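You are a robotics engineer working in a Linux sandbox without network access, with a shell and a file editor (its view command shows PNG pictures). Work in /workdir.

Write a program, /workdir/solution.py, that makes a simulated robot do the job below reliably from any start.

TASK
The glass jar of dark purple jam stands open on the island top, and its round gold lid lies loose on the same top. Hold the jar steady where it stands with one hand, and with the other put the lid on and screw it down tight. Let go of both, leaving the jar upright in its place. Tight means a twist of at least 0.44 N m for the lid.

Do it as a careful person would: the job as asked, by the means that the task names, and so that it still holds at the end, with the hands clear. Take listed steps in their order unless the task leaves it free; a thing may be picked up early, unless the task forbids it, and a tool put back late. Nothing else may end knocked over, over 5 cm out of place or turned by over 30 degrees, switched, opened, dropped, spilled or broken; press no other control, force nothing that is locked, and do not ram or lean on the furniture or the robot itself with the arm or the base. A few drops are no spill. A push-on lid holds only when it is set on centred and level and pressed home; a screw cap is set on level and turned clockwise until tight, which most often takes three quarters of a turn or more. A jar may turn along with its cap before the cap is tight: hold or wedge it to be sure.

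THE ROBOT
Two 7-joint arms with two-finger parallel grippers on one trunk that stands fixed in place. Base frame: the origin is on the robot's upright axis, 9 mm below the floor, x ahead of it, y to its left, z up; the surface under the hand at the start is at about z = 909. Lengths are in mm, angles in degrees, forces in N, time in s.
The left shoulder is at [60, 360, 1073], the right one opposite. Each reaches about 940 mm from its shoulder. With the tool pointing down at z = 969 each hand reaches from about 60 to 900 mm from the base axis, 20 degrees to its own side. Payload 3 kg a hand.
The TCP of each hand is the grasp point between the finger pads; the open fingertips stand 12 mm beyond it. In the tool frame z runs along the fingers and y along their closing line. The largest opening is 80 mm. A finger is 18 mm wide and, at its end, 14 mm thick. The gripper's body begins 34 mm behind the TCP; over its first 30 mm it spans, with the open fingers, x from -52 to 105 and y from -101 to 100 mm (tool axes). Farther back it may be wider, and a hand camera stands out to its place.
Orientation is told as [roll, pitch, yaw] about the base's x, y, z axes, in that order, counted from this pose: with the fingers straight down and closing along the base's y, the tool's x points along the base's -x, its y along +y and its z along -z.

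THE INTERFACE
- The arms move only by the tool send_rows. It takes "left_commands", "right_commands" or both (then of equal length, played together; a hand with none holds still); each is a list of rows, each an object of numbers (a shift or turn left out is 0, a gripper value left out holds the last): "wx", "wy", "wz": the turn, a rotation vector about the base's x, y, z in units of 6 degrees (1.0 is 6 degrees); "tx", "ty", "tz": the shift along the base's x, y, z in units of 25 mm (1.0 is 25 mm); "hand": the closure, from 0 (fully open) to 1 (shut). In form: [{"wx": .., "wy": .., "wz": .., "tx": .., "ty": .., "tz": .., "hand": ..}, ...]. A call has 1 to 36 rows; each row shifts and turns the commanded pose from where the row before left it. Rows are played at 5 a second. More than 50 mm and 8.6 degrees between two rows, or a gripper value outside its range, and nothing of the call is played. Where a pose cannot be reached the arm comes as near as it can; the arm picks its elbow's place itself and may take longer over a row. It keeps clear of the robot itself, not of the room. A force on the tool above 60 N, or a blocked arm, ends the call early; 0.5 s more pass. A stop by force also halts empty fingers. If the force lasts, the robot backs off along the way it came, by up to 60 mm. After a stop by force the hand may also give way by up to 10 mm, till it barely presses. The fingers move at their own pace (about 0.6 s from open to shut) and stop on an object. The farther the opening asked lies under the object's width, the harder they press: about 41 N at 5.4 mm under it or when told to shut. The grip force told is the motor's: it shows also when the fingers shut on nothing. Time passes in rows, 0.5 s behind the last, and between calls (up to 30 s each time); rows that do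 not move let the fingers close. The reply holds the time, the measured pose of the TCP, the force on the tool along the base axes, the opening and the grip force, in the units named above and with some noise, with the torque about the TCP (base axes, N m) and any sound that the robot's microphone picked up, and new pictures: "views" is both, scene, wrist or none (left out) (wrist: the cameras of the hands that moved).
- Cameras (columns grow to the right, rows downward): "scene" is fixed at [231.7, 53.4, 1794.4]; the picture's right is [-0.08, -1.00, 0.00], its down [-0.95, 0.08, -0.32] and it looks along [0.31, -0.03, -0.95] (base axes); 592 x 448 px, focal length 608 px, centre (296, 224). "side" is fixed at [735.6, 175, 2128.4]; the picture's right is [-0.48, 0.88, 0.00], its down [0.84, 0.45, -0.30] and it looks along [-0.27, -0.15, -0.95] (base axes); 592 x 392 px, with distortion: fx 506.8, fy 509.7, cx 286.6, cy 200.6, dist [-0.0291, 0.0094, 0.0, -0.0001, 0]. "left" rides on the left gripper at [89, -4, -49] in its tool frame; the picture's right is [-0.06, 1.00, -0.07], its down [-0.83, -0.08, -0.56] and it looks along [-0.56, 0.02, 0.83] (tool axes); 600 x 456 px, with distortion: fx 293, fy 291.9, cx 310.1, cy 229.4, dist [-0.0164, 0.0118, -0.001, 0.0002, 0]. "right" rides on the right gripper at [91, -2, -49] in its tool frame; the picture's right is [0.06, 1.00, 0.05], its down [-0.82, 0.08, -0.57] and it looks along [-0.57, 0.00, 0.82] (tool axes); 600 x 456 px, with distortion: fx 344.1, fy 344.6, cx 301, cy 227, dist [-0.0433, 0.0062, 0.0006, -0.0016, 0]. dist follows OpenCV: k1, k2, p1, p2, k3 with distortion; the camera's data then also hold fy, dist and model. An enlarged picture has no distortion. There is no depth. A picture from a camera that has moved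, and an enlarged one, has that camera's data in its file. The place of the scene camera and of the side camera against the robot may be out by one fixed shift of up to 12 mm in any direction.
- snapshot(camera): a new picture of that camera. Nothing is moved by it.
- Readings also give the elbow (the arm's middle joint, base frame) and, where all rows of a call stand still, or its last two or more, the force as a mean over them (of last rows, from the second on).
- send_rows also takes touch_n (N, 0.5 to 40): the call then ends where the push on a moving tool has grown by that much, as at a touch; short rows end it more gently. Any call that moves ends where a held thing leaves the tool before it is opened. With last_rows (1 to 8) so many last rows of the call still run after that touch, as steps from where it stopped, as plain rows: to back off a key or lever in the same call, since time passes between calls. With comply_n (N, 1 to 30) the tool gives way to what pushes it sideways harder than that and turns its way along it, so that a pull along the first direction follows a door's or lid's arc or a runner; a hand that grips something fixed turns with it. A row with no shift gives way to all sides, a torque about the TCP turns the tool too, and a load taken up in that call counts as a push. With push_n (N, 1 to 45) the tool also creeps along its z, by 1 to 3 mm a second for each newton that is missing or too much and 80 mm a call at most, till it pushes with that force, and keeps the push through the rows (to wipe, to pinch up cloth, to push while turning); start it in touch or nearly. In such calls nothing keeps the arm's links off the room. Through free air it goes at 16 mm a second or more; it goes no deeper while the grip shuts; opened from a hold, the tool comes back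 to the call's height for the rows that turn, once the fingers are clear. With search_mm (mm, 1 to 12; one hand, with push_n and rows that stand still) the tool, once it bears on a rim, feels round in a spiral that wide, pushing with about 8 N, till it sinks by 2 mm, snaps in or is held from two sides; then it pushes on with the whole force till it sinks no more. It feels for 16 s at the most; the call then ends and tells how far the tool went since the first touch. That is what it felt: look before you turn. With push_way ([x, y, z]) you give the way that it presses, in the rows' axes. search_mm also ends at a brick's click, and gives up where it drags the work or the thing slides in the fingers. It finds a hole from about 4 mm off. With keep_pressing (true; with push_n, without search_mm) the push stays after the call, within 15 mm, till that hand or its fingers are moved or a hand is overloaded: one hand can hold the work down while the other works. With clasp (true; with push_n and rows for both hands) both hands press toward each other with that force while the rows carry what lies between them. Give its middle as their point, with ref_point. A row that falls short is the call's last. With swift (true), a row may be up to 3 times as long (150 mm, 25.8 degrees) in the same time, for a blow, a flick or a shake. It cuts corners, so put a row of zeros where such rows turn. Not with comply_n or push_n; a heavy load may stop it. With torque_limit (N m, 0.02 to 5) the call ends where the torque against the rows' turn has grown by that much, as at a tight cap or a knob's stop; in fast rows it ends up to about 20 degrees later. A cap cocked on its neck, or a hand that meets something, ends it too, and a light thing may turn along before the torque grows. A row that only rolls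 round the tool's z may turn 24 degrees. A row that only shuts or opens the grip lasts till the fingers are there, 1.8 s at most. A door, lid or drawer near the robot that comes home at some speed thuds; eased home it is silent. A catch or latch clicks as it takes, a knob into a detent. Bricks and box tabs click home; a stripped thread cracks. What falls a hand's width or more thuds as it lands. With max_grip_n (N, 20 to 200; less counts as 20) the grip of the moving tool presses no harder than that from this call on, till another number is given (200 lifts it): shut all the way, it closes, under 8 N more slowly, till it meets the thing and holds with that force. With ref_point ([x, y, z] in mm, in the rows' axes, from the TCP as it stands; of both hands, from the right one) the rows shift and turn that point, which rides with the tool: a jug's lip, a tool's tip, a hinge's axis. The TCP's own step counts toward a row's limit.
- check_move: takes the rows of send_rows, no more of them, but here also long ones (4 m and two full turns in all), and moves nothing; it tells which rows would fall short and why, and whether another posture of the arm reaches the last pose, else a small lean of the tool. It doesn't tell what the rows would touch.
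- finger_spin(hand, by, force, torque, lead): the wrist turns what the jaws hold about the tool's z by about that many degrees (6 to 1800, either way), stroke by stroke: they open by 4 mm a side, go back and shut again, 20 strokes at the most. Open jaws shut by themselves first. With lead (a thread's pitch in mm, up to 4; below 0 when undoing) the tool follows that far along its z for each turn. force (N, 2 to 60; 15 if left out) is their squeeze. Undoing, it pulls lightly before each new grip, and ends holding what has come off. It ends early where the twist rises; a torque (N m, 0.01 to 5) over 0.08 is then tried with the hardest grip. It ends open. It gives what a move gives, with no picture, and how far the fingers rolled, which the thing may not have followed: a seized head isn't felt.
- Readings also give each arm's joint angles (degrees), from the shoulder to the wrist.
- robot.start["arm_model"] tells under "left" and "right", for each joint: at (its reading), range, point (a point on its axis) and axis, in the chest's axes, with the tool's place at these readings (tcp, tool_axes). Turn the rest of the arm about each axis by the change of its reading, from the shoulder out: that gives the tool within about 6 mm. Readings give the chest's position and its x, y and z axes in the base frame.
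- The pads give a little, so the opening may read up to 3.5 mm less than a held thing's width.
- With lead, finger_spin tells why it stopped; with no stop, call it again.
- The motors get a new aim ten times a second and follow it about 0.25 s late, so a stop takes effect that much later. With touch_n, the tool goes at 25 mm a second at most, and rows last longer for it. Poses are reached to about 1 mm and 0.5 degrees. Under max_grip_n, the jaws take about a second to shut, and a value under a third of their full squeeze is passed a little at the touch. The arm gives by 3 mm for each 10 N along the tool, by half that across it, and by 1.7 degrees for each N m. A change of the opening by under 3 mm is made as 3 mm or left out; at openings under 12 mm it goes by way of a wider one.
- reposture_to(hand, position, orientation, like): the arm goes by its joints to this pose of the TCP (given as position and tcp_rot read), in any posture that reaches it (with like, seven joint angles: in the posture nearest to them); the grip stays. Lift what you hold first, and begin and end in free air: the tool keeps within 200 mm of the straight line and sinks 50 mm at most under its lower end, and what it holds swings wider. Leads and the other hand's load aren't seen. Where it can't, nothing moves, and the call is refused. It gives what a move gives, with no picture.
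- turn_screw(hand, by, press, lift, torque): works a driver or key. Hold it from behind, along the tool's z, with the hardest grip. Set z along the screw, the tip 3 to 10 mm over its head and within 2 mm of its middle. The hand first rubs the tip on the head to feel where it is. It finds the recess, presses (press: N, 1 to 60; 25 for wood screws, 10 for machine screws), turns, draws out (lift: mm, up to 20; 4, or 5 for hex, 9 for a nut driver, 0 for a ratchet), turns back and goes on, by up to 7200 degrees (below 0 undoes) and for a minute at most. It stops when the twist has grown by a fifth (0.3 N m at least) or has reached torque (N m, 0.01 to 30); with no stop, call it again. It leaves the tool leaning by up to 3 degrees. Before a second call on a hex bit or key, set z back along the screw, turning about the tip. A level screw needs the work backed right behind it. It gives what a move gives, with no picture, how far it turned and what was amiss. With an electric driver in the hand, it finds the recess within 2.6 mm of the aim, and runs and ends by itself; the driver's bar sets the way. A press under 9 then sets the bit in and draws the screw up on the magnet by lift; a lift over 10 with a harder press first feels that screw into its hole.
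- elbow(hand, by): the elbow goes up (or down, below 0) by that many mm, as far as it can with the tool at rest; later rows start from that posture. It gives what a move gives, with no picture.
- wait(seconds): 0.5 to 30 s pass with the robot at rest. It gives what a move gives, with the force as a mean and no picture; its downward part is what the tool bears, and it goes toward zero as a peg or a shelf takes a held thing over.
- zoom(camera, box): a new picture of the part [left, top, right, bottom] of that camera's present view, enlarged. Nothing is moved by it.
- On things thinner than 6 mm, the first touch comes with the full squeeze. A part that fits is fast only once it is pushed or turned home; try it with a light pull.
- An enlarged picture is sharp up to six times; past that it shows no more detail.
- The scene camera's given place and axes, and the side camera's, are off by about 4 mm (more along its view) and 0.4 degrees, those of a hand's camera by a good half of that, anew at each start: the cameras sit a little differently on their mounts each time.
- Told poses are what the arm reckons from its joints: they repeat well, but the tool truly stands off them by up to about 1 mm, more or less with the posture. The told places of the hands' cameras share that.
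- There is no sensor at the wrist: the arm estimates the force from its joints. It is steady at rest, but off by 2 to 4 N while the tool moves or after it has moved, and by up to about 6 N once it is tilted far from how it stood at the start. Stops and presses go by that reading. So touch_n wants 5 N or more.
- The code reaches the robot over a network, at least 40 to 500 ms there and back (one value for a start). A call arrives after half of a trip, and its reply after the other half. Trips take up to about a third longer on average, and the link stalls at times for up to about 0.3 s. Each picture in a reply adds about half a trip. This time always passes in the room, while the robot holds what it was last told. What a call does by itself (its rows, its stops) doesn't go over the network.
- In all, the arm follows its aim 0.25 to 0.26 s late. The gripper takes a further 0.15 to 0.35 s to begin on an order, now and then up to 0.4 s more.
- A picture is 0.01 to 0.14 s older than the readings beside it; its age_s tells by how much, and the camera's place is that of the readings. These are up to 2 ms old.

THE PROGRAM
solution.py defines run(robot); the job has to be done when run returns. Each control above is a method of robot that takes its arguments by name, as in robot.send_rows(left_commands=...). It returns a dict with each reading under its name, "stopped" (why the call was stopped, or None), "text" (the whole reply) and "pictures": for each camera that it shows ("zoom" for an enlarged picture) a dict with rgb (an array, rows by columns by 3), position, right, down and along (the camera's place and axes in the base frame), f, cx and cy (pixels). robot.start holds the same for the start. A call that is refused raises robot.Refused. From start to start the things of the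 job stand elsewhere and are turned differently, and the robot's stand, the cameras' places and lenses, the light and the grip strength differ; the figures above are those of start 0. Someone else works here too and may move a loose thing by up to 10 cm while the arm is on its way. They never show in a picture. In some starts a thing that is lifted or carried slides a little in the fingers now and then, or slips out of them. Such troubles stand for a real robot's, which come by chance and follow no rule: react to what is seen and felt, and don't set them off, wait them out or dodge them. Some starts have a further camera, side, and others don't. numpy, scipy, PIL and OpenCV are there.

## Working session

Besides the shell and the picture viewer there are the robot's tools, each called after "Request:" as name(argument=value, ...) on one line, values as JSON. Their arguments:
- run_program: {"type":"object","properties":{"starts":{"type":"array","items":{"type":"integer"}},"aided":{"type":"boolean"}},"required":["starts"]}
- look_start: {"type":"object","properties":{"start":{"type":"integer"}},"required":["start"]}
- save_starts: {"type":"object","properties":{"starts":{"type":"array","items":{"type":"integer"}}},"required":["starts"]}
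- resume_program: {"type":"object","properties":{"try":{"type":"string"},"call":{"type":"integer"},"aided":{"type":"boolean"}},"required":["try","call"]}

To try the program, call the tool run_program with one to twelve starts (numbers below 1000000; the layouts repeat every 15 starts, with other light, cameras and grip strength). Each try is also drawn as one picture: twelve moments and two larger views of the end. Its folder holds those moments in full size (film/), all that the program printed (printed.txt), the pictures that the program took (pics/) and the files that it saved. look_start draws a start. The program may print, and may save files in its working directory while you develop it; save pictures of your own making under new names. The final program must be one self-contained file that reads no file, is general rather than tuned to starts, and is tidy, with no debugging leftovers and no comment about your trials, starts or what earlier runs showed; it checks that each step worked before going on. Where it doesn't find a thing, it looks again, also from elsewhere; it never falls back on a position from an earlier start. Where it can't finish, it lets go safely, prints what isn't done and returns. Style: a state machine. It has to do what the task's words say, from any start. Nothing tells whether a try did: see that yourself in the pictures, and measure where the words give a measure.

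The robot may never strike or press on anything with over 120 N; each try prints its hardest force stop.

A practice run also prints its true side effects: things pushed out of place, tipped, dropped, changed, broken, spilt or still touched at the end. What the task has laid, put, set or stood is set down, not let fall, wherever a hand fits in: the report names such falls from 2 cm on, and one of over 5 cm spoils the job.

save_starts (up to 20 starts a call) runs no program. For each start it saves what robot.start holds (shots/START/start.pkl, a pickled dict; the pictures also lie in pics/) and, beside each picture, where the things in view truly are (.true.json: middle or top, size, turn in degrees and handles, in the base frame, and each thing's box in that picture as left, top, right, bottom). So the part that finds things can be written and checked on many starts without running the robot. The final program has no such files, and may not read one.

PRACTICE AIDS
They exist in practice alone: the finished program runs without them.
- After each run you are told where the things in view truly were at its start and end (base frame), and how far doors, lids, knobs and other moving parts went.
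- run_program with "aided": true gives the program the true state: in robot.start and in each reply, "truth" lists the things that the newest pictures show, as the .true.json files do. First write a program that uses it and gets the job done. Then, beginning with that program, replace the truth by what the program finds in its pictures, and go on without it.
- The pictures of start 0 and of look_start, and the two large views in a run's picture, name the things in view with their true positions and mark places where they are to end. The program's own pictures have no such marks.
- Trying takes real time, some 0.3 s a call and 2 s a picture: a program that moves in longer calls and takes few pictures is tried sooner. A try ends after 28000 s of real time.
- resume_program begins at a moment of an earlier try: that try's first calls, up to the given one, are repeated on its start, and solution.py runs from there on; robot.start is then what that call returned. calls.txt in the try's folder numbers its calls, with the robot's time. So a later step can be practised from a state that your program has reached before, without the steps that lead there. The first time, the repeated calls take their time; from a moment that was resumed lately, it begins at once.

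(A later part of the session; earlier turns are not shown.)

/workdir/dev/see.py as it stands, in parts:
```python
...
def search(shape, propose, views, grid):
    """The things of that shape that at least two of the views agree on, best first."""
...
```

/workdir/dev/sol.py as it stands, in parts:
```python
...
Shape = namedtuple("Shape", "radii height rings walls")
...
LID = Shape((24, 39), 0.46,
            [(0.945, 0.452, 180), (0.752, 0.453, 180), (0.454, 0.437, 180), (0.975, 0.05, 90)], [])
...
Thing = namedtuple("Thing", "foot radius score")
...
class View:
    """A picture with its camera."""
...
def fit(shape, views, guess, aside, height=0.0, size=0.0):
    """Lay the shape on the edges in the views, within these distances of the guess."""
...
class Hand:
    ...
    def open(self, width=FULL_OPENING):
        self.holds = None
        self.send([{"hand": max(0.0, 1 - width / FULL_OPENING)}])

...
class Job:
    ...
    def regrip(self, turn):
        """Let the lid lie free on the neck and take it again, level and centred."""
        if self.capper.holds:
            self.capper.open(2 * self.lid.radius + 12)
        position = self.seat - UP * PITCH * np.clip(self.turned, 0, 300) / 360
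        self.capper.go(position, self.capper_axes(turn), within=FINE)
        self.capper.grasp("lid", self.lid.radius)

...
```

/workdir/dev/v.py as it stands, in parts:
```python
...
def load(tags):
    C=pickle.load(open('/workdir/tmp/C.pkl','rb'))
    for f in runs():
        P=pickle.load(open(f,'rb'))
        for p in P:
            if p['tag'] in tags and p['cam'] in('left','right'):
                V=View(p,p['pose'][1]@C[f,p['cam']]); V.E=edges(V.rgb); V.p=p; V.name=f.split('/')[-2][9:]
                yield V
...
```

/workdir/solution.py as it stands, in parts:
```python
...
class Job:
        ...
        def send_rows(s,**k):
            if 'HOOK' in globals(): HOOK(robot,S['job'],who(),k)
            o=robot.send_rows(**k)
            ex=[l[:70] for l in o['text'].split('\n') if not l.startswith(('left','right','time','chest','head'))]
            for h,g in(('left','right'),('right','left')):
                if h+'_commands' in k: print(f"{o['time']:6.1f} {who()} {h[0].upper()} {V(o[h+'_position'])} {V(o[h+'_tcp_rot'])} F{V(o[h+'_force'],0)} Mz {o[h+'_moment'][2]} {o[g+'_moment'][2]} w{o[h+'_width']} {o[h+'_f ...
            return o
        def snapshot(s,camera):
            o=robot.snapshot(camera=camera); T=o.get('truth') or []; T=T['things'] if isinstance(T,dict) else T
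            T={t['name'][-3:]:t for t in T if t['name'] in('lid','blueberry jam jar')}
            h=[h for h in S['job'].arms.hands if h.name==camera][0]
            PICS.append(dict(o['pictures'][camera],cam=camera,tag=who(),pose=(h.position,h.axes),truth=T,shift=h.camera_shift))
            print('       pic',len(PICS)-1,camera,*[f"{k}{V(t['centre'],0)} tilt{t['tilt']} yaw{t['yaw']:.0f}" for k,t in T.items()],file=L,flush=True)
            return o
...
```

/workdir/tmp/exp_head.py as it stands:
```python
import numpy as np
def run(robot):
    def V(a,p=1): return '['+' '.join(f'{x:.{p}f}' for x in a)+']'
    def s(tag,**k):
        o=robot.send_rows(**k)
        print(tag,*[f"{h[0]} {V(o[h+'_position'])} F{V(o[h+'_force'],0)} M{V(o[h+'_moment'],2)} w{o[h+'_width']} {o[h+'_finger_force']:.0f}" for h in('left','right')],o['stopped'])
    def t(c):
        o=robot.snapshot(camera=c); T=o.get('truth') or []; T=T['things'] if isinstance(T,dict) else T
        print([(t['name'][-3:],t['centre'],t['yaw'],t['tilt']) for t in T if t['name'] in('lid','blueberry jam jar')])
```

View /workdir/tmp/a.jpg

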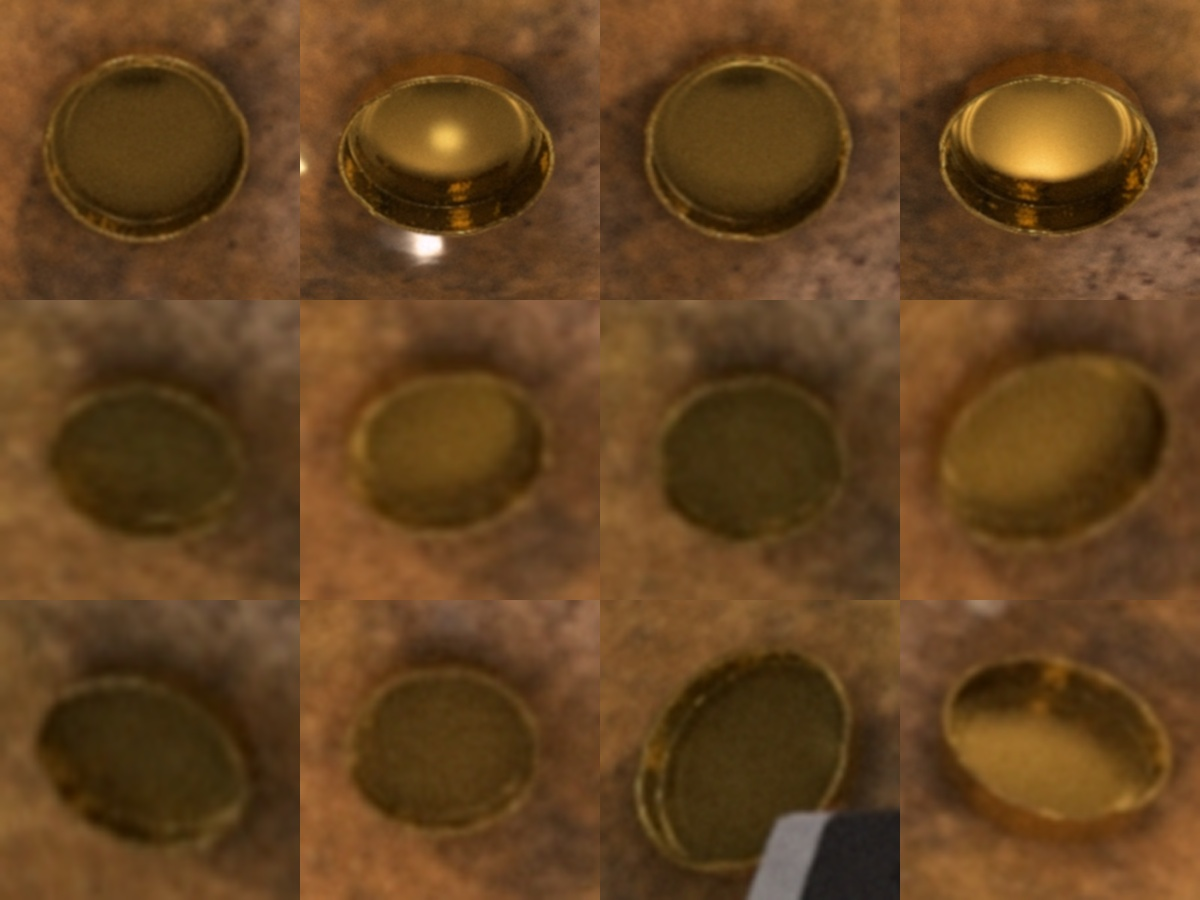

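```bash
cd /workdir && cat > tmp/u1.py <<'E'
import pickle,sys,cv2,numpy as np
sys.path.insert(0,'dev')
from sol import *
Q=pickle.load(open('runs/030_start45/Q.pkl','rb'))
Q2=pickle.load(open('runs/026_start45/Q.pkl','rb'))
def V(p): return View(p,p['pose'][1]@p['shift'])
foot=np.array([655,38,909.3])
for name,S in dict(rim=Shape((24,39),.46,[(0.99,0.45,180)],[]),rim2=Shape((24,39),.46,[(1.0,0.45,180),(0.96,0.45,180)],[]),rim3=Shape((24,39),.46,[(1.0,0.45,180),(0.96,0.45,180),(0.96,0.03,90)],[]),up=LID).items():
    print(name)
    for ids in([0],[1],[2],[3],[0,1],[2,3]):
        t=fit(S,[V(Q[i]) for i in ids],Thing(foot,32,0),8,height=14*(len(ids)>1),size=3); print('  ',ids,t.foot.round(1),round(t.radius,1),round(t.score,2))
    for ids in([4,5],[6,7],[8,9]):
        t=fit(S,[V(Q2[i]) for i in ids],Thing(foot,32,0),8,height=8,size=3); print('  s',ids,t.foot.round(1),round(t.radius,1),round(t.score,2))
E
python tmp/u1.py
```

```text
rimTraceback (most recent call last):
  File "/workdir/tmp/u1.py", line 11, in <module>
    t=fit(S,[V(Q[i]) for i in ids],Thing(foot,32,0),8,height=14*(len(ids)>1),size=3); print('  ',ids,t.foot.round(1),round(t.radius,1),round(t.score,2))
             ~^^^^^^
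  File "/workdir/tmp/u1.py", line 6, in V
    def V(p): return View(p,p['pose'][1]@p['shift'])
                            ~~~~~~~~~~~~^~~~~~~~~~~
ValueError: matmul: Input operand 1 does not have enough dimensions (has 0, gufunc core with signature (n?,k),(k,m?)->(n?,m?) requires 1)
```

```bash
cd /workdir && sed -i "s/^def V(p).*/def V(p): return View(p,p['pose'][1]@[q['shift'] for q in Q2 if q['cam']==p['cam']][-1])/" tmp/u1.py && python tmp/u1.py
```

```text
rim
   [0] [655.   37.  909.3] 30.7 0.98
   [1] [655.3  37.8 909.3] 30.7 0.98
   [2] [654.5  36.9 909.3] 30.8 1.0
   [3] [654.4  37.8 909.3] 31.0 1.0
   [0, 1] [654.6  36.5 911. ] 30.2 0.98
   [2, 3] [654.8  36.2 911.2] 30.4 1.0
  s [4, 5] [655.8  36.5 905.3] 30.6 0.91
  s [6, 7] [655.4  37.6 905.5] 30.5 0.97
  s [8, 9] [654.4  36.7 910.7] 29.1 0.93
rim2
   [0] [655.4  37.4 909.3] 30.8 0.96
   [1] [656.   38.1 909.3] 31.2 0.94
   [2] [654.5  38.9 909.3] 29.9 0.98
   [3] [654.9  38.1 909.3] 31.2 0.93
   [0, 1] [655.1  36.4 911.5] 30.5 0.95
   [2, 3] [655.2  36.5 911.3] 30.6 0.96
  s [4, 5] [655.9  36.5 905.2] 31.0 0.9
  s [6, 7] [655.5  37.4 905.7] 30.9 0.96
  s [8, 9] [655.1  36.7 909.6] 29.7 0.94
rim3
   [0] [655.7  38.6 909.3] 29.9 0.95
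   [1] [655.9  38.  909.3] 31.2 0.91
   [2] [654.4  38.9 909.3] 29.9 0.97
   [3] [654.9  38.1 909.3] 31.2 0.91
   [0, 1] [655.1  36.5 911.4] 30.5 0.91
   [2, 3] [655.2  36.6 911.2] 30.6 0.93
  s [4, 5] [655.6  36.5 905. ] 31.2 0.9
  s [6, 7] [655.2  37.4 905.5] 31.0 0.94
  s [8, 9] [654.4  36.7 911.4] 29.1 0.92
up
   [0] [655.4  39.6 909.3] 30.5 0.58
   [1] [655.1  37.2 909.3] 32.0 0.45
   [2] [654.6  40.1 909.3] 30.9 0.59
   [3] [654.5  37.1 909.3] 32.2 0.56
   [0, 1] [654.9  36.5 910.1] 31.8 0.5
   [2, 3] [654.9  36.2 910.1] 32.1 0.56
  s [4, 5] [652.   35.  909.1] 32.0 0.67
  s [6, 7] [652.2  35.5 908.2] 32.2 0.61
  s [8, 9] [658.3  32.7 901.3] 35.0 0.63
```

```bash
cd /workdir && cat runs/027_start53/solution.py | sed -n '10,60p'; cat runs/027_start53/printed.txt | cut -c1-230; sed -n '10,60p' runs/028_start53/solution.py; cat runs/028_start53/printed.txt | cut -c1-230
```

```text
    t('left')
    s('still',right_commands=[{},{}])
    s('open',right_commands=[{'hand':0}]); t('left')
    s('shut',right_commands=[{'hand':1}]); t('left')
    for i in range(3):
        s('turn',right_commands=[{'wz':-.5}]*2+[{}]); t('left')
[('jar', [701.0, -50.0, 1011.0], 148.0, 0), ('lid', [701.0, -50.0, 1068.0], 20.0, 0)]
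still l [697.9 -35.4 1021.3] F[4 -4 4] M[0.08 0.23 -0.24] w77.6 58 r [700.3 -49.9 1074.9] F[1 -0 -0] M[0.02 0.45 0.04] w66.6 58 None
open l [697.7 -34.8 1021.2] F[4 -2 4] M[-0.07 0.17 -0.22] w77.6 58 r [701.2 -50.2 1074.7] F[0 0 0] M[-0.02 0.22 0.07] w79.7 0 None
[('jar', [701.0, -50.0, 1011.0], 148.0, 0), ('lid', [701.0, -50.0, 1068.0], 20.0, 0)]
shut l [697.6 -35.0 1021.2] F[4 -3 3] M[-0.05 0.20 -0.22] w77.6 57 r [701.1 -50.6 1075.1] F[-0 1 1] M[0.09 0.21 0.05] w66.5 58 None
[('jar', [701.0, -50.0, 1011.0], 148.0, 0), ('lid', [701.0, -50.0, 1068.0], 20.0, 0)]
turn l [697.7 -35.0 1021.2] F[3 -2 4] M[-0.07 0.20 -0.23] w77.6 58 r [701.0 -50.3 1075.0] F[1 -0 2] M[-0.09 0.24 0.03] w66.5 58 None
[('jar', [701.0, -50.0, 1011.0], 148.0, 0), ('lid', [701.0, -50.0, 1068.0], 14.0, 0)]
turn l [697.7 -35.0 1021.2] F[4 -2 4] M[-0.07 0.18 -0.23] w77.6 58 r [701.1 -50.6 1074.8] F[1 -0 2] M[0.11 0.36 0.11] w66.5 58 None
[('jar', [701.0, -50.0, 1011.0], 148.0, 0), ('lid', [701.0, -50.0, 1068.0], 8.0, 0)]
turn l [697.7 -35.0 1021.2] F[4 -3 4] M[-0.04 0.17 -0.22] w77.6 58 r [700.9 -50.4 1074.7] F[1 -0 0] M[0.04 0.47 0.15] w66.5 57 None
[('jar', [701.0, -50.0, 1011.0], 148.0, 0), ('lid', [701.0, -50.0, 1068.0], 2.0, 0)]
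    t('left')
    s('still',right_commands=[{},{}])
    s('open',right_commands=[{'hand':0}]); t('left')
    s('shut',right_commands=[{'hand':1}]); t('left')
    for i in range(3):
        s('turn',right_commands=[{'wz':-.5}]*2+[{}]); t('left')
[('jar', [697.0, -50.0, 1011.0], 146.0, 0), ('lid', [693.0, -46.0, 1071.0], 16.0, 0)]
still l [694.5 -35.1 1021.5] F[-0 -2 5] M[-0.25 0.26 -1.34] w77.6 58 r [703.4 -52.9 1072.6] F[5 -3 2] M[0.06 0.36 1.03] w66.5 55 None
open l [695.9 -35.6 1021.2] F[5 -2 3] M[0.11 0.14 -0.44] w77.6 58 r [704.6 -54.0 1072.6] F[0 -0 0] M[0.12 0.20 0.09] w79.9 0 None
[('jar', [698.0, -50.0, 1011.0], 146.0, 0), ('lid', [694.0, -46.0, 1071.0], 16.0, 0)]
shut l [694.8 -35.8 1021.2] F[0 -4 2] M[-0.11 -0.25 0.29] w77.6 58 r [705.8 -55.1 1072.6] F[4 0 0] M[-0.01 0.31 -0.49] w66.5 58 None
[('jar', [697.0, -51.0, 1011.0], 146.0, 0), ('lid', [693.0, -46.0, 1071.0], 15.0, 0)]
turn l [692.7 -33.4 1021.7] F[-11 6 4] M[-0.24 -0.36 -0.85] w77.6 58 r [706.9 -57.6 1073.5] F[16 -11 2] M[0.00 0.43 0.20] w60.1 48 None
[('jar', [695.0, -48.0, 1011.0], 145.0, 2), ('lid', [689.0, -42.0, 1071.0], 15.0, 2)]
turn l [692.3 -30.6 1022.0] F[-14 10 5] M[-0.48 -0.49 -0.50] w77.6 58 r [708.8 -61.1 1075.0] F[18 -15 5] M[0.03 0.47 0.18] w52.8 56 None
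[('jar', [695.0, -46.0, 1012.0], 146.0, 2), ('lid', [689.0, -39.0, 1071.0], 15.0, 2)]
turn l [692.5 -29.9 1021.9] F[-15 13 7] M[-0.53 -0.42 -1.17] w77.6 58 r [708.4 -62.4 1075.7] F[16 -20 5] M[0.02 0.45 0.69] w50.3 52 None
[('jar', [695.0, -45.0, 1012.0], 145.0, 3), ('lid', [690.0, -38.0, 1071.0], 14.0, 3)]
```

```bash
cd /workdir && cat > tmp/s2.py <<'E'
import sys,re,glob,pickle,numpy as np
def P(l): return np.array(re.search(r' [LR] \[(.*?)\]',l).group(1).split(),float)
for d in sorted(sum([glob.glob(f'/workdir/runs/{a}_start*') for a in sys.argv[1:]],[]),key=lambda d:int(d.split('start')[1])):
    L=open(d+'/log.txt').read().split('\n')
    try: i=[k for k,l in enumerate(L) if 'screw.regrip.open' in l][0]
    except: continue
    j=[k for k,l in enumerate(L[:i]) if 'fit seat_lid' in l][-1]
    m=re.search(r'\[(.*?)\] r(\S+)',L[j]); foot=np.array(m.group(1).split(),float); R=float(m.group(2)); rim=foot[2]+2.87*R
    Q=pickle.load(open(d+'/Q.pkl','rb')); T=[q['truth']['jar'] for q in Q if 'jar' in q['truth']]
    top=T[0]['foot_top_z'][1] if T else rim
    fe=[l for l in L[j:i] if 'seat_lid.feel' in l]
    g=[l for l in L[i:] if 'screw.regrip.grasp' in l]; t=[l for l in L[i:] if 'screw.turn' in l]
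    print(d[-11:],f"R{R} visrim {rim-top:+.1f} onrim {P(fe[0])[2]-top:.1f} feel {P(fe[1])[2]-top:.1f} last {P(L[i-1])[2]-top:.1f} open {P(L[i])[2]-top:.1f} off {(P(L[i-1])-foot)[:2].round(1)} {(P(L[i])-foot)[:2].round(1)} |",*[f"{P(a)[2]-top:.1f}>{P(b)[2]-top:.1f}" for a,b in list(zip(g,t))[:3]], (P(t[1])-foot)[:2].round(1))
E
python tmp/s2.py 025 026
```

```text
025_start26 R32.8 visrim +1.1 onrim 13.7 feel 6.9 last 6.9 open 6.8 off [-0.6  0.4] [-0.7  0.5] | 6.9>6.1 5.3>4.6 5.2>4.5 [0.6 0.5]
025_start30 R37.9 visrim +1.2 onrim 11.9 feel 4.3 last 4.3 open 4.2 off [-0.4  0.1] [-0.4  0.1] | 4.3>3.3 3.1>2.4 2.3>1.4 [0.4 0.2]
025_start31 R33.7 visrim +1.0 onrim 16.6 feel 16.6 last 9.6 open 9.6 off [-0.5  1.1] [-0.5  1.1] | 8.0>7.2 6.8>6.0 5.9>5.2 [0.4 1. ]
025_start32 R32.7 visrim +1.3 onrim 13.3 feel 7.0 last 7.0 open 7.0 off [-0.9  0.1] [-0.9  0. ] | 7.3>6.3 6.2>5.2 5.2>4.4 [0.1 0.2]
025_start33 R35.1 visrim +1.6 onrim 14.3 feel 6.7 last 6.7 open 6.7 off [0.5 0. ] [0.5 0.1] | 6.7>6.1 6.0>5.2 4.5>3.7 [-0.1 -0.2]
025_start34 R33.8 visrim +1.0 onrim 16.8 feel 16.5 last 9.6 open 9.6 off [-1.9 -1.2] [-1.9 -1.2] | 8.2>6.7 6.6>6.0 5.7>4.8 [-4.3 -0.3]
025_start35 R38.5 visrim +0.5 onrim 13.1 feel 5.3 last 5.3 open 5.3 off [ 0.2 -0.7] [ 0.2 -0.7] | 5.3>4.1 4.6>3.5 3.4>2.2 [-0.7 -0.6]
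025_start36 R32.7 visrim +1.0 onrim 13.6 feel 6.6 last 6.6 open 6.6 off [-0.8  0.2] [-0.8  0.2] | 7.0>6.0 5.6>4.9 4.9>4.0 [0.3 0.6]
025_start37 R38.4 visrim +1.1 onrim 13.9 feel 5.8 last 5.8 open 5.8 off [-0.7  0.5] [-0.7  0.4] | 5.9>4.7 5.3>4.4 4.3>3.1 [0.  0.7]
025_start38 R40.3 visrim +0.7 onrim 17.3 feel 8.7 last 8.7 open 8.7 off [ 0.1 -0.1] [0.1 0. ] | 7.9>6.8 6.7>5.7 6.3>5.1 [0.1 0.2]
025_start39 R35.5 visrim +2.1 onrim 13.7 feel 13.4 last 6.5 open 6.5 off [0.3 0. ] [0.4 0. ] | 6.6>5.5 5.5>4.3 4.5>3.6 [ 0.7 -1. ]
026_start40 R36.0 visrim +1.4 onrim 17.7 feel 9.9 last 9.9 open 10.0 off [ 0.7 -0.1] [-0.1 -0.4] | 8.5>7.6 7.3>6.4 6.6>5.5 [ 0.8 -0.5]
025_start41 R33.5 visrim +3.1 onrim 13.1 feel 6.6 last 6.6 open 6.5 off [-0.1 -0.1] [ 0.  -0.1] | 6.5>5.8 5.6>4.7 4.5>4.0 [ 1.1 -1.4]
026_start42 R37.2 visrim +2.5 onrim 14.8 feel 14.7 last 7.1 open 7.0 off [-0.8  0.2] [-0.7  0.2] | 7.4>6.6 5.8>4.6 5.4>4.6 [0. 1.]
026_start43 R33.7 visrim +0.8 onrim 13.3 feel 13.3 last 6.3 open 6.3 off [-0.8  0.5] [-0.8  0.5] | 6.4>5.3 6.1>5.1 5.0>4.2 [0.1 0.7]
026_start44 R36.0 visrim +0.6 onrim 13.4 feel 5.9 last 5.9 open 5.9 off [0.  0.3] [0.  0.2] | 5.9>5.2 4.9>3.7 4.2>3.1 [0.1 0.5]
026_start46 R34.2 visrim +1.8 onrim 13.3 feel 13.4 last 6.3 open 6.2 off [-0.7  1.1] [-0.7  1.2] | 6.5>5.6 5.2>4.3 4.6>3.8 [0.5 0.8]
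026_start47 R33.1 visrim +1.6 onrim 14.5 feel 14.5 last 7.6 open 7.6 off [-0.7 -0.2] [-0.7 -0.2] | 7.6>6.8 6.6>5.5 5.3>4.4 [0.1 0.2]
026_start48 R35.5 visrim +1.1 onrim 14.0 feel 6.7 last 6.7 open 6.6 off [0.1 0.9] [0.1 0.8] | 6.7>5.8 5.5>4.6 4.3>3.5 [-0.2  0.5]
026_start49 R34.2 visrim -1.4 onrim 13.3 feel 5.9 last 5.9 open 5.9 off [-0.6  0. ] [-0.6  0. ] | 5.9>4.9 4.5>3.7 3.2>2.2 [-0.4  0.1]
026_start50 R38.2 visrim +2.0 onrim 13.7 feel 13.4 last 5.6 open 5.6 off [ 0.6 -0.5] [ 1.1 -0.6] | 5.7>4.8 5.4>4.3 4.0>3.3 [ 0.7 -0.1]
026_start53 R40.4 visrim +1.5 onrim 13.1 feel 4.8 last 4.8 open 6.9 off [1.3 0.2] [0.2 0.6] | 4.4>4.6 4.9>4.6 4.9>4.9 [ 4.  -3.9]
026_start56 R32.9 visrim +1.1 onrim 16.0 feel 9.5 last 9.5 open 9.6 off [-0.3  1.1] [-0.3  1.1] | 8.2>7.5 8.1>7.4 6.1>5.5 [-0.1  0.4]
```

```bash
cd /workdir && sed -n 35,44p runs/026_start53/calls.txt; cp tmp/exp_head.py solution.py; cat >> solution.py <<'E'
    s('still',right_commands=[{}]*3); t('left')
    s('still',right_commands=[{}]*10); t('left')
    s('push',right_commands=[{}]*4,push_n=6); t('left')
    s('turn',right_commands=[{'wz':-1}]*6,push_n=6,torque_limit=.6); t('left')
E
```

```text
35 78.4 s send_rows
36 81.6 s send_rows
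37 83.2 s send_rows
38 84.5 s send_rows
39 85.8 s send_rows
40 87.2 s send_rows
41 89.3 s send_rows
42 90.6 s send_rows
43 92.5 s send_rows
44 94.9 s send_rows
```

Request:
resume_program(try="026_start53", call=41, aided=true)

```text
start 53: the program ran to its end; ended at 100 s after 8 calls; force stops 0; side effects: food is still touched; food/cap is still touched; picture: runs/031_start53/film.png
truly, at the start (base frame, mm): blueberry jam jar middle [700.0, -50.0, 1011.0], turned 148.0 degrees; lid middle [600.0, 191.0, 961.0], turned -62.0 degrees
truly, at the end (base frame, mm): blueberry jam jar middle [698.0, -50.0, 1011.0], turned 146.0 degrees; lid middle [694.0, -45.0, 1071.0], turned 15.0 degrees; felt pad middle [796.0, -221.0, 955.0], turned -101.0 degrees; felt pad middle [841.0, -199.0, 955.0], turned -64.0 degrees; felt pad backing card middle [829.0, -213.0, 953.0], turned -110.0 degrees; left island drawer middle [673.0, -29.0, 788.0], slid to 0.0 (shut 0.0, open 352.0); felt pad middle [829.0, -233.0, 955.0], turned -27.0 degrees; jewelled tray foot middle [933.0, 130.0, 990.0], turned -77.0 degrees; bare wooden block middle [798.0, -329.0, 973.0], turned -56.0 degrees; felt pad middle [1001.0, 46.0, 971.0], turned 149.0 degrees; felt pad middle [977.0, 139.0, 971.0], turned 112.0 degrees; felt pad middle [1058.0, -119.0, 971.0], turned -174.0 degrees; marble tray middle [1073.0, -22.0, 961.0], turned -73.0 degrees; jewelled tray foot middle [1038.0, -226.0, 990.0], turned -75.0 degrees; gold wooden block middle [971.0, -335.0, 973.0], turned -73.0 degrees; felt pad middle [1083.0, 71.0, 971.0], turned 38.0 degrees
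truly, parts that move: left island drawer slides from 0 (shut) to 352 (open) mm: 0 at the start, 0 to 0 on the way, 0 at the end
still l [696.2 -35.4 1021.6] F[-1 -6 3] M[0.16 -0.01 0.71] w77.6 58 r [702.2 -50.8 1072.6] F[6 0 1] M[0.04 0.11 -1.12] w66.8 57 None
[('jar', [699.0, -50.0, 1011.0], 148.0, 0), ('lid', [694.0, -46.0, 1071.0], 17.0, 0)]
still l [696.4 -35.1 1021.5] F[1 -5 3] M[-0.01 -0.29 0.14] w77.6 58 r [701.9 -50.2 1072.6] F[5 1 1] M[0.17 0.41 -0.65] w66.8 56 None
[('jar', [699.0, -50.0, 1011.0], 148.0, 0), ('lid', [695.0, -46.0, 1071.0], 17.0, 0)]
push l [696.6 -35.0 1021.5] F[0 -6 2] M[-0.22 -0.24 0.55] w77.6 58 r [701.2 -49.5 1072.4] F[5 2 7] M[-0.31 0.54 -0.87] w66.8 56 None
[('jar', [700.0, -50.0, 1011.0], 148.0, 0), ('lid', [695.0, -46.0, 1071.0], 17.0, 0)]
turn l [696.4 -35.0 1021.3] F[-0 -2 4] M[-0.16 0.17 -1.21] w77.6 58 r [702.1 -50.5 1072.6] F[3 -3 3] M[0.09 0.36 1.28] w66.8 57 stopped in row 3 (right hand): the torque grew by the amount asked; the commanded pose is now the measured one
[('jar', [699.0, -50.0, 1011.0], 146.0, 0), ('lid', [694.0, -45.0, 1071.0], 15.0, 0)]
```

```bash
cd /workdir && cp tmp/exp_head.py solution.py; cat >> solution.py <<'E'
    t('left')
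    for i in range(3):
        s('shut',right_commands=[{'hand':1}]); t('left')
        s('still',right_commands=[{}]*3); t('left')
        s('open',right_commands=[{'hand':0}]); t('left')
E
```

```text
(no output)
```

Request:
resume_program(try="026_start53", call=40, aided=true)

```text
start 53: the program ran to its end; ended at 110 s after 19 calls; force stops 0; side effects: food is still touched; picture: runs/032_start53/film.png
truly, at the start (base frame, mm): blueberry jam jar middle [700.0, -50.0, 1011.0], turned 148.0 degrees; lid middle [600.0, 191.0, 961.0], turned -62.0 degrees
truly, at the end (base frame, mm): blueberry jam jar middle [700.0, -50.0, 1011.0], turned 148.0 degrees; lid middle [696.0, -45.0, 1071.0], turned 17.0 degrees; felt pad middle [796.0, -221.0, 955.0], turned -101.0 degrees; felt pad backing card middle [829.0, -213.0, 953.0], turned -110.0 degrees; left island drawer middle [673.0, -29.0, 788.0], slid to 0.0 (shut 0.0, open 352.0); felt pad middle [829.0, -233.0, 955.0], turned -27.0 degrees; jewelled tray foot middle [933.0, 130.0, 990.0], turned -77.0 degrees; bare wooden block middle [798.0, -329.0, 973.0], turned -56.0 degrees; felt pad middle [1001.0, 46.0, 971.0], turned 149.0 degrees; felt pad middle [977.0, 139.0, 971.0], turned 112.0 degrees; felt pad middle [1058.0, -119.0, 971.0], turned -174.0 degrees; marble tray middle [1073.0, -22.0, 961.0], turned -73.0 degrees; jewelled tray foot middle [1038.0, -226.0, 990.0], turned -75.0 degrees; felt pad middle [1083.0, 71.0, 971.0], turned 38.0 degrees; gold wooden block middle [971.0, -335.0, 973.0], turned -73.0 degrees; white warning sticker middle [1113.0, -42.0, 970.0], turned 107.0 degrees
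truly, parts that move: left island drawer slides from 0 (shut) to 352 (open) mm: 0 at the start, 0 to 0 on the way, 0 at the end
[('jar', [701.0, -50.0, 1011.0], 148.0, 0), ('lid', [696.0, -46.0, 1071.0], 17.0, 0)]
shut l [696.9 -35.5 1021.5] F[1 -1 3] M[-0.08 0.66 -1.38] w77.6 58 r [701.3 -49.8 1072.5] F[0 -1 2] M[-0.12 0.46 1.13] w66.9 58 None
[('jar', [700.0, -51.0, 1011.0], 148.0, 0), ('lid', [695.0, -46.0, 1071.0], 17.0, 0)]
still l [695.8 -35.5 1021.5] F[-3 -5 3] M[-0.10 0.06 -0.30] w77.6 58 r [701.6 -50.5 1072.5] F[5 -1 0] M[0.02 0.35 0.14] w66.8 57 None
[('jar', [699.0, -51.0, 1011.0], 147.0, 0), ('lid', [694.0, -46.0, 1071.0], 17.0, 0)]
open l [697.8 -34.4 1021.5] F[4 -2 3] M[0.06 0.09 -0.19] w77.6 58 r [701.6 -50.2 1072.4] F[0 -0 1] M[0.11 0.12 -0.11] w79.9 0 None
[('jar', [701.0, -50.0, 1011.0], 148.0, 0), ('lid', [696.0, -45.0, 1071.0], 17.0, 0)]
shut l [696.5 -35.4 1021.4] F[-4 -6 2] M[0.20 -0.20 0.96] w77.6 57 r [702.4 -50.5 1072.5] F[5 3 1] M[-0.02 0.10 -1.11] w66.6 58 None
[('jar', [700.0, -50.0, 1011.0], 148.0, 0), ('lid', [695.0, -46.0, 1071.0], 17.0, 0)]
still l [696.7 -35.2 1021.4] F[-1 -6 2] M[0.17 -0.23 0.89] w77.6 58 r [702.0 -50.0 1072.6] F[6 2 1] M[0.00 0.37 -1.30] w66.6 58 None
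[('jar', [700.0, -50.0, 1011.0], 148.0, 0), ('lid', [695.0, -46.0, 1071.0], 17.0, 0)]
open l [697.5 -34.6 1021.4] F[3 -1 3] M[-0.05 0.21 -0.22] w77.6 58 r [701.7 -50.1 1072.6] F[2 -0 1] M[0.07 0.33 -0.01] w79.7 0 None
[('jar', [700.0, -50.0, 1011.0], 148.0, 0), ('lid', [696.0, -45.0, 1071.0], 17.0, 0)]
shut l [696.5 -35.5 1021.4] F[-3 -6 3] M[0.29 -0.17 0.84] w77.6 58 r [702.6 -50.5 1072.6] F[6 1 1] M[0.00 0.25 -1.06] w66.6 58 None
[('jar', [700.0, -50.0, 1011.0], 148.0, 0), ('lid', [695.0, -46.0, 1071.0], 17.0, 0)]
still l [696.8 -35.5 1021.5] F[-1 -5 3] M[-0.08 0.16 -0.31] w77.6 58 r [702.3 -50.2 1072.6] F[4 -1 1] M[-0.07 0.41 0.08] w66.6 58 None
[('jar', [700.0, -50.0, 1011.0], 148.0, 0), ('lid', [695.0, -46.0, 1071.0], 17.0, 0)]
open l [697.5 -34.8 1021.3] F[2 -3 4] M[0.19 0.02 -0.04] w77.6 58 r [702.5 -50.1 1072.6] F[1 0 2] M[0.09 0.25 0.18] w79.7 0 None
[('jar', [700.0, -50.0, 1011.0], 148.0, 0), ('lid', [696.0, -45.0, 1071.0], 17.0, 0)]
```

```bash
cd /workdir && grep "fit take_lid" runs/026_start53/log.txt | tail -1; cp tmp/exp_head.py solution.py; cat >> solution.py <<'E'
    t('left')
    s('still',right_commands=[{}]*3); t('left')
    s('shut',right_commands=[{'hand':1}]); t('left')
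    for i in range(4):
        s('up',right_commands=[{'tz':.06}]*2+[{}]); t('left')
E
```

```text
       fit take_lid.pick_up LID n2 [598.5 191.0 952.1] r34.1 s0.90
```

Request:
resume_program(try="026_start53", call=37, aided=true)

```text
start 53: the program ran to its end; ended at 98 s after 13 calls; force stops 0; side effects: food is still touched; food/cap is still touched; picture: runs/033_start53/film.png
truly, at the start (base frame, mm): blueberry jam jar middle [700.0, -50.0, 1011.0], turned 148.0 degrees; lid middle [600.0, 191.0, 961.0], turned -62.0 degrees
truly, at the end (base frame, mm): blueberry jam jar middle [699.0, -50.0, 1016.0], turned 147.0 degrees; lid middle [695.0, -46.0, 1076.0], turned 17.0 degrees; felt pad middle [796.0, -221.0, 955.0], turned -101.0 degrees; felt pad backing card middle [829.0, -213.0, 953.0], turned -110.0 degrees; left island drawer middle [673.0, -29.0, 788.0], slid to 0.0 (shut 0.0, open 352.0); felt pad middle [829.0, -233.0, 955.0], turned -27.0 degrees; jewelled tray foot middle [933.0, 130.0, 990.0], turned -77.0 degrees; bare wooden block middle [798.0, -329.0, 973.0], turned -56.0 degrees; felt pad middle [1001.0, 46.0, 971.0], turned 149.0 degrees; felt pad middle [977.0, 139.0, 971.0], turned 112.0 degrees; felt pad middle [1058.0, -119.0, 971.0], turned -174.0 degrees; marble tray middle [1073.0, -22.0, 961.0], turned -73.0 degrees; jewelled tray foot middle [1038.0, -226.0, 990.0], turned -75.0 degrees; felt pad middle [1083.0, 71.0, 971.0], turned 38.0 degrees; gold wooden block middle [971.0, -335.0, 973.0], turned -73.0 degrees; white warning sticker middle [1113.0, -42.0, 970.0], turned 107.0 degrees
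truly, parts that move: left island drawer slides from 0 (shut) to 352 (open) mm: 0 at the start, 0 to 0 on the way, 0 at the end
[('jar', [701.0, -51.0, 1011.0], 148.0, 0), ('lid', [696.0, -46.0, 1071.0], 17.0, 0)]
still l [697.7 -35.4 1021.3] F[3 -4 3] M[0.05 0.31 -0.30] w77.6 58 r [700.1 -49.7 1074.7] F[1 -0 0] M[0.01 0.32 0.09] w79.7 0 None
[('jar', [701.0, -50.0, 1011.0], 148.0, 0), ('lid', [696.0, -46.0, 1071.0], 17.0, 0)]
shut l [697.2 -36.4 1021.2] F[-3 -7 3] M[0.15 -0.26 2.23] w77.7 58 r [700.4 -49.2 1074.9] F[5 5 0] M[0.14 0.12 -2.57] w66.5 58 None
[('jar', [699.0, -50.0, 1011.0], 147.0, 0), ('lid', [695.0, -46.0, 1071.0], 17.0, 0)]
up l [697.2 -36.8 1021.2] F[2 -4 2] M[-0.15 0.09 -0.86] w77.6 58 r [700.7 -49.2 1074.9] F[2 1 -1] M[-0.19 0.29 0.78] w66.6 58 None
[('jar', [699.0, -50.0, 1011.0], 147.0, 0), ('lid', [695.0, -46.0, 1071.0], 16.0, 0)]
up l [696.9 -37.3 1022.8] F[0 -8 7] M[-0.06 0.24 -0.81] w77.6 58 r [700.8 -49.8 1076.7] F[3 5 -8] M[0.21 -0.11 0.59] w66.6 58 None
[('jar', [699.0, -51.0, 1013.0], 147.0, 0), ('lid', [695.0, -46.0, 1073.0], 16.0, 0)]
up l [697.2 -37.2 1024.3] F[-3 -8 10] M[0.18 -0.31 0.42] w77.6 58 r [701.2 -49.8 1078.2] F[7 6 -13] M[0.20 0.07 -0.92] w66.6 58 None
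[('jar', [699.0, -50.0, 1014.0], 147.0, 0), ('lid', [695.0, -45.0, 1074.0], 16.0, 0)]
up l [697.1 -37.1 1025.9] F[-3 -7 12] M[-0.09 -0.32 0.58] w77.6 58 r [701.2 -49.6 1079.9] F[6 6 -14] M[-0.07 0.07 -1.11] w66.6 57 None
[('jar', [700.0, -50.0, 1016.0], 147.0, 0), ('lid', [695.0, -46.0, 1076.0], 16.0, 0)]
```

```bash
cd /workdir && cp tmp/exp_head.py solution.py; cat >> solution.py <<'E'
    rng=np.random.default_rng(0)
    def q(**k): return robot.send_rows(**k)
    o=robot.start
    for i in range(20):
        p=np.array(o['right_position']); d=(np.array([700.6,-50,1084])+rng.uniform(-.6,.6,3)-p)/25
        o=q(right_commands=[dict(tz=d[2]/3)]*3+[dict(tx=d[0],ty=d[1]),{}])
        a=q(right_commands=[dict(tz=-1.2/25)]*16,touch_n=6)
        o=q(right_commands=[dict(hand=0)])
        T=robot.snapshot(camera='left')['truth']; T=T['things'] if isinstance(T,dict) else T
        T={t['name'][-3:]:t for t in T}
        print(i,V(a['right_position']),V(a['right_force'],0),V(o['right_position']),T['lid']['centre'],T['lid']['yaw'],T['jar']['centre'])
        if np.hypot(*np.subtract(T['lid']['centre'],T['jar']['centre'])[:2])>3: break
        o=q(right_commands=[dict(hand=1)])
E
```

```text
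(no output)
```

Request:
resume_program(try="026_start53", call=35, aided=true)

```text
start 53: the program ran to its end; ended at 141 s after 34 calls; force stops 0; side effects: food is still touched; picture: runs/034_start53/film.png
truly, at the start (base frame, mm): blueberry jam jar middle [700.0, -50.0, 1011.0], turned 148.0 degrees; lid middle [600.0, 191.0, 961.0], turned -62.0 degrees
truly, at the end (base frame, mm): blueberry jam jar middle [701.0, -50.0, 1011.0], turned 149.0 degrees; lid middle [700.0, -43.0, 1064.0], turned 12.0 degrees; felt pad middle [808.0, -187.0, 955.0], turned -138.0 degrees; felt pad middle [841.0, -199.0, 955.0], turned -64.0 degrees; felt pad backing card middle [829.0, -213.0, 953.0], turned -110.0 degrees; left island drawer middle [673.0, -29.0, 788.0], slid to 0.0 (shut 0.0, open 352.0); jewelled tray foot middle [933.0, 130.0, 990.0], turned -77.0 degrees; bare wooden block middle [798.0, -329.0, 973.0], turned -56.0 degrees; felt pad middle [1001.0, 46.0, 971.0], turned 149.0 degrees; felt pad middle [977.0, 139.0, 971.0], turned 112.0 degrees; felt pad middle [1058.0, -119.0, 971.0], turned -174.0 degrees; marble tray middle [1073.0, -22.0, 961.0], turned -73.0 degrees; marble care sticker middle [1083.0, -50.0, 970.0], turned 107.0 degrees; jewelled tray foot middle [1038.0, -226.0, 990.0], turned -75.0 degrees; felt pad middle [1083.0, 71.0, 971.0], turned 38.0 degrees; gold wooden block middle [971.0, -335.0, 973.0], turned -73.0 degrees
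truly, parts that move: left island drawer slides from 0 (shut) to 352 (open) mm: 0 at the start, 0 to 0 on the way, 0 at the end
0 [701.1 -50.4 1072.9] [1 2 -1] [701.2 -50.3 1072.9] [701.0, -50.0, 1068.0] 20.0 [701.0, -50.0, 1011.0]
1 [700.9 -50.7 1072.6] [-0 0 1] [699.8 -50.2 1072.8] [701.0, -50.0, 1068.0] 20.0 [701.0, -50.0, 1011.0]
2 [700.9 -49.7 1073.1] [0 -1 -0] [701.2 -49.5 1074.7] [701.0, -50.0, 1068.0] 20.0 [701.0, -50.0, 1011.0]
3 [700.7 -49.6 1074.7] [-1 -1 1] [700.7 -49.7 1074.6] [701.0, -50.0, 1068.0] 20.0 [701.0, -50.0, 1011.0]
4 [700.6 -50.2 1074.9] [0 1 1] [700.6 -50.3 1074.8] [701.0, -50.0, 1068.0] 20.0 [701.0, -50.0, 1011.0]
5 [700.5 -50.3 1074.8] [1 2 -1] [700.5 -50.3 1074.7] [701.0, -50.0, 1068.0] 20.0 [701.0, -50.0, 1011.0]
6 [700.3 -49.6 1083.0] [0 0 -0] [700.4 -49.7 1083.4] [700.0, -43.0, 1064.0] 12.0 [701.0, -50.0, 1011.0]
```

```bash
cd /workdir && sed -i 's/^    o=robot.start$/    o=q(right_commands=[dict(hand=1)],max_grip_n=30); print(o["right_width"],o["right_finger_force"])/; s/range(20)/range(30)/' solution.py
```

```text
(no output)
```

Request:
resume_program(try="026_start53", call=35, aided=true)

```text
start 53: the program ran to its end; ended at 329 s after 151 calls; force stops 0; side effects: food is still touched; food/cap is still touched; picture: runs/035_start53/film.png
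truly, at the start (base frame, mm): blueberry jam jar middle [700.0, -50.0, 1011.0], turned 148.0 degrees; lid middle [600.0, 191.0, 961.0], turned -62.0 degrees
truly, at the end (base frame, mm): blueberry jam jar middle [701.0, -50.0, 1011.0], turned 148.0 degrees; lid middle [701.0, -50.0, 1068.0], turned 21.0 degrees; felt pad middle [796.0, -221.0, 955.0], turned -101.0 degrees; felt pad backing card middle [829.0, -213.0, 953.0], turned -110.0 degrees; left island drawer middle [673.0, -29.0, 788.0], slid to 0.0 (shut 0.0, open 352.0); felt pad middle [829.0, -233.0, 955.0], turned -27.0 degrees; jewelled tray foot middle [933.0, 130.0, 990.0], turned -77.0 degrees; bare wooden block middle [798.0, -329.0, 973.0], turned -56.0 degrees; felt pad middle [1001.0, 46.0, 971.0], turned 149.0 degrees; felt pad middle [977.0, 139.0, 971.0], turned 112.0 degrees; felt pad middle [1058.0, -119.0, 971.0], turned -174.0 degrees; marble tray middle [1073.0, -22.0, 961.0], turned -73.0 degrees; jewelled tray foot middle [1038.0, -226.0, 990.0], turned -75.0 degrees; felt pad middle [1083.0, 71.0, 971.0], turned 38.0 degrees; gold wooden block middle [971.0, -335.0, 973.0], turned -73.0 degrees; white warning sticker middle [1113.0, -42.0, 970.0], turned 107.0 degrees
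truly, parts that move: left island drawer slides from 0 (shut) to 352 (open) mm: 0 at the start, 0 to 0 on the way, 0 at the end
0 -0] [700.6 -49.8 1081.6] [701.0, -50.0, 1068.0] 21.0 [701.0, -50.0, 1011.0]
7 [700.2 -49.6 1083.1] [0 -0 -1] [700.5 -49.9 1083.2] [700.0, -50.0, 1068.0] 21.0 [701.0, -50.0, 1011.0]
8 [700.1 -49.7 1082.8] [1 -0 1] [700.1 -49.8 1082.8] [700.0, -50.0, 1068.0] 21.0 [701.0, -50.0, 1011.0]
9 [701.1 -49.6 1082.9] [1 -1 0] [701.1 -49.6 1082.9] [701.0, -50.0, 1068.0] 21.0 [701.0, -50.0, 1011.0]
10 [701.0 -49.8 1082.9] [1 -1 -1] [701.0 -49.8 1082.9] [701.0, -50.0, 1068.0] 21.0 [701.0, -50.0, 1011.0]
11 [700.8 -49.9 1083.0] [0 -0 -0] [700.8 -49.9 1083.0] [701.0, -50.0, 1068.0] 21.0 [701.0, -50.0, 1011.0]
12 [700.5 -50.0 1083.2] [-0 -0 -0] [700.5 -50.0 1083.2] [701.0, -50.0, 1068.0] 21.0 [701.0, -50.0, 1011.0]
13 [700.3 -50.0 1083.3] [-0 -0 0] [700.4 -50.0 1083.2] [701.0, -50.0, 1068.0] 21.0 [701.0, -50.0, 1011.0]
14 [700.3 -49.9 1083.2] [-0 0 1] [700.3 -50.0 1083.3] [701.0, -50.0, 1068.0] 21.0 [701.0, -50.0, 1011.0]
15 [701.0 -49.9 1083.2] [-1 1 1] [701.1 -49.9 1083.2] [701.0, -50.0, 1068.0] 21.0 [701.0, -50.0, 1011.0]
16 [700.4 -49.5 1083.1] [0 -0 2] [700.4 -49.6 1083.1] [701.0, -50.0, 1068.0] 21.0 [701.0, -50.0, 1011.0]
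17 [700.4 -49.5 1083.1] [-0 -1 2] [700.4 -49.5 1083.1] [701.0, -50.0, 1068.0] 21.0 [701.0, -50.0, 1011.0]
18 [700.4 -49.9 1083.1] [0 1 1] [699.8 -50.9 1083.1] [701.0, -50.0, 1068.0] 21.0 [701.0, -50.0, 1011.0]
19 [700.8 -50.5 1083.1] [0 1 -0] [700.8 -50.5 1083.1] [701.0, -50.0, 1068.0] 21.0 [701.0, -50.0, 1011.0]
20 [700.7 -50.4 1083.2] [2 0 -0] [700.0 -50.2 1083.3] [700.0, -50.0, 1068.0] 21.0 [701.0, -50.0, 1011.0]
21 [700.7 -50.2 1083.3] [1 1 -0] [700.8 -50.2 1083.3] [701.0, -50.0, 1068.0] 21.0 [701.0, -50.0, 1011.0]
22 [700.1 -49.8 1083.3] [1 0 0] [700.1 -49.8 1083.2] [700.0, -50.0, 1068.0] 21.0 [701.0, -50.0, 1011.0]
23 [700.3 -49.7 1083.3] [0 0 0] [700.3 -49.7 1083.2] [700.0, -50.0, 1068.0] 21.0 [701.0, -50.0, 1011.0]
24 [699.9 -49.6 1083.0] [0 -0 0] [699.9 -49.6 1082.9] [700.0, -50.0, 1068.0] 21.0 [701.0, -50.0, 1011.0]
25 [700.5 -49.6 1083.1] [-0 -0 1] [700.6 -49.6 1083.1] [701.0, -50.0, 1068.0] 21.0 [701.0, -50.0, 1011.0]
26 [700.9 -50.1 1083.3] [-1 -1 -1] [700.9 -50.1 1083.2] [701.0, -50.0, 1068.0] 21.0 [701.0, -50.0, 1011.0]
27 [701.0 -49.7 1083.4] [-1 -0 -1] [701.0 -49.6 1083.3] [701.0, -50.0, 1068.0] 21.0 [701.0, -50.0, 1011.0]
28 [700.9 -49.8 1083.2] [-1 0 -0] [700.9 -49.7 1083.1] [701.0, -50.0, 1068.0] 21.0 [701.0, -50.0, 1011.0]
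29 [700.4 -50.4 1083.2] [0 -0 0] [700.4 -50.3 1083.2] [701.0, -50.0, 1068.0] 21.0 [701.0, -50.0, 1011.0]
```

```bash
cd /workdir && head -8 runs/035_start53/printed.txt
```

```text
66.9 30.5
0 [700.8 -50.5 1072.7] [1 4 -1] [700.8 -50.5 1072.7] [701.0, -50.0, 1068.0] 20.0 [701.0, -50.0, 1011.0]
1 [700.6 -49.7 1080.5] [-1 0 0] [700.6 -49.7 1080.9] [701.0, -50.0, 1068.0] 21.0 [700.0, -50.0, 1011.0]
2 [700.0 -49.3 1080.9] [0 -1 1] [700.0 -49.3 1080.8] [700.0, -51.0, 1068.0] 20.0 [700.0, -50.0, 1011.0]
3 [700.8 -49.6 1080.9] [-0 0 1] [701.5 -50.1 1081.0] [701.0, -50.0, 1068.0] 21.0 [701.0, -50.0, 1011.0]
4 [700.6 -50.0 1081.5] [0 0 -0] [700.6 -50.0 1081.5] [700.0, -50.0, 1068.0] 21.0 [701.0, -50.0, 1011.0]
5 [700.5 -50.3 1081.6] [0 0 -0] [700.5 -50.2 1081.5] [700.0, -50.0, 1068.0] 21.0 [701.0, -50.0, 1011.0]
6 [700.5 -49.8 1081.7] [0 0 -0] [700.6 -49.8 1081.6] [701.0, -50.0, 1068.0] 21.0 [701.0, -50.0, 1011.0]
```

```bash
cd /workdir && cp tmp/exp_head.py solution.py; cat >> solution.py <<'E'
    rng=np.random.default_rng(0)
    def q(**k): return robot.send_rows(**k)
    for g in (30,40,200):
      for push in (0,1):
        o=q(right_commands=[dict(hand=1)],max_grip_n=g); print('\ngrip',g,'push',push,end=': ')
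        for i in range(15):
            if push: q(right_commands=[dict(tz=-1.2/25)]*6,touch_n=6)
            o=q(right_commands=[dict(hand=0)])
            T=robot.snapshot(camera='left')['truth']; T=T['things'] if isinstance(T,dict) else T
            T={t['name'][-3:]:t for t in T}
            print(i,end=' ')
            if np.hypot(*np.subtract(T['lid']['centre'],T['jar']['centre'])[:2])>3: print(T); return
            p=np.array(o['right_position']); d=(np.array([700.7,-50,1074])+rng.uniform(-.6,.6,3)-p)/25
            o=q(right_commands=[dict(tz=d[2],tx=d[0],ty=d[1]),{},dict(hand=1)])
        print(o['right_width'],o['right_finger_force'])
E
```

```text
(no output)
```

Request:
resume_program(try="026_start53", call=36, aided=true)

```text
start 53: the program ran to its end; ended at 591 s after 321 calls; force stops 0; side effects: food is still touched; food/cap is still touched; picture: runs/036_start53/film.png
truly, at the start (base frame, mm): blueberry jam jar middle [700.0, -50.0, 1011.0], turned 148.0 degrees; lid middle [600.0, 191.0, 961.0], turned -62.0 degrees
truly, at the end (base frame, mm): blueberry jam jar middle [700.0, -50.0, 1011.0], turned 148.0 degrees; lid middle [700.0, -50.0, 1068.0], turned 17.0 degrees; felt pad middle [796.0, -221.0, 955.0], turned -101.0 degrees; felt pad backing card middle [829.0, -213.0, 953.0], turned -110.0 degrees; left island drawer middle [673.0, -29.0, 788.0], slid to 0.0 (shut 0.0, open 352.0); felt pad middle [829.0, -233.0, 955.0], turned -27.0 degrees; jewelled tray foot middle [933.0, 130.0, 990.0], turned -77.0 degrees; bare wooden block middle [798.0, -329.0, 973.0], turned -56.0 degrees; felt pad middle [1001.0, 46.0, 971.0], turned 149.0 degrees; felt pad middle [977.0, 139.0, 971.0], turned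 112.0 degrees; felt pad middle [1058.0, -119.0, 971.0], turned -174.0 degrees; marble tray middle [1073.0, -22.0, 961.0], turned -73.0 degrees; jewelled tray foot middle [1038.0, -226.0, 990.0], turned -75.0 degrees; felt pad middle [1083.0, 71.0, 971.0], turned 38.0 degrees; gold wooden block middle [971.0, -335.0, 973.0], turned -73.0 degrees; white warning sticker middle [1113.0, -42.0, 970.0], turned 107.0 degrees
truly, parts that move: left island drawer slides from 0 (shut) to 352 (open) mm: 0 at the start, 0 to 0 on the way, 0 at the end

grip 30 push 0: 0 1 2 3 4 5 6 7 8 9 10 11 12 13 14 67.2 27.6

grip 30 push 1: 0 1 2 3 4 5 6 7 8 9 10 11 12 13 14 66.9 27.3

grip 40 push 0: 0 1 2 3 4 5 6 7 8 9 10 11 12 13 14 67.1 38.6

grip 40 push 1: 0 1 2 3 4 5 6 7 8 9 10 11 12 13 14 66.9 37.0

grip 200 push 0: 0 1 2 3 4 5 6 7 8 9 10 11 12 13 14 66.6 58.1

grip 200 push 1: 0 1 2 3 4 5 6 7 8 9 10 11 12 13 14 66.6 56.8
```

```bash
cd /workdir && cp tmp/exp_head.py solution.py; cat >> solution.py <<'E'
    s('centre',right_commands=[{'tx':-4/25,'ty':4/25,'tz':1/25},{}])
    s('shut',right_commands=[{'hand':1}]); t('left')
    for i in range(8):
        s('up',right_commands=[{'tz':.04}]*2+[{}],left_commands=[{'tz':-.02}]*2+[{}]); t('left')
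E
```

```text
(no output)
```

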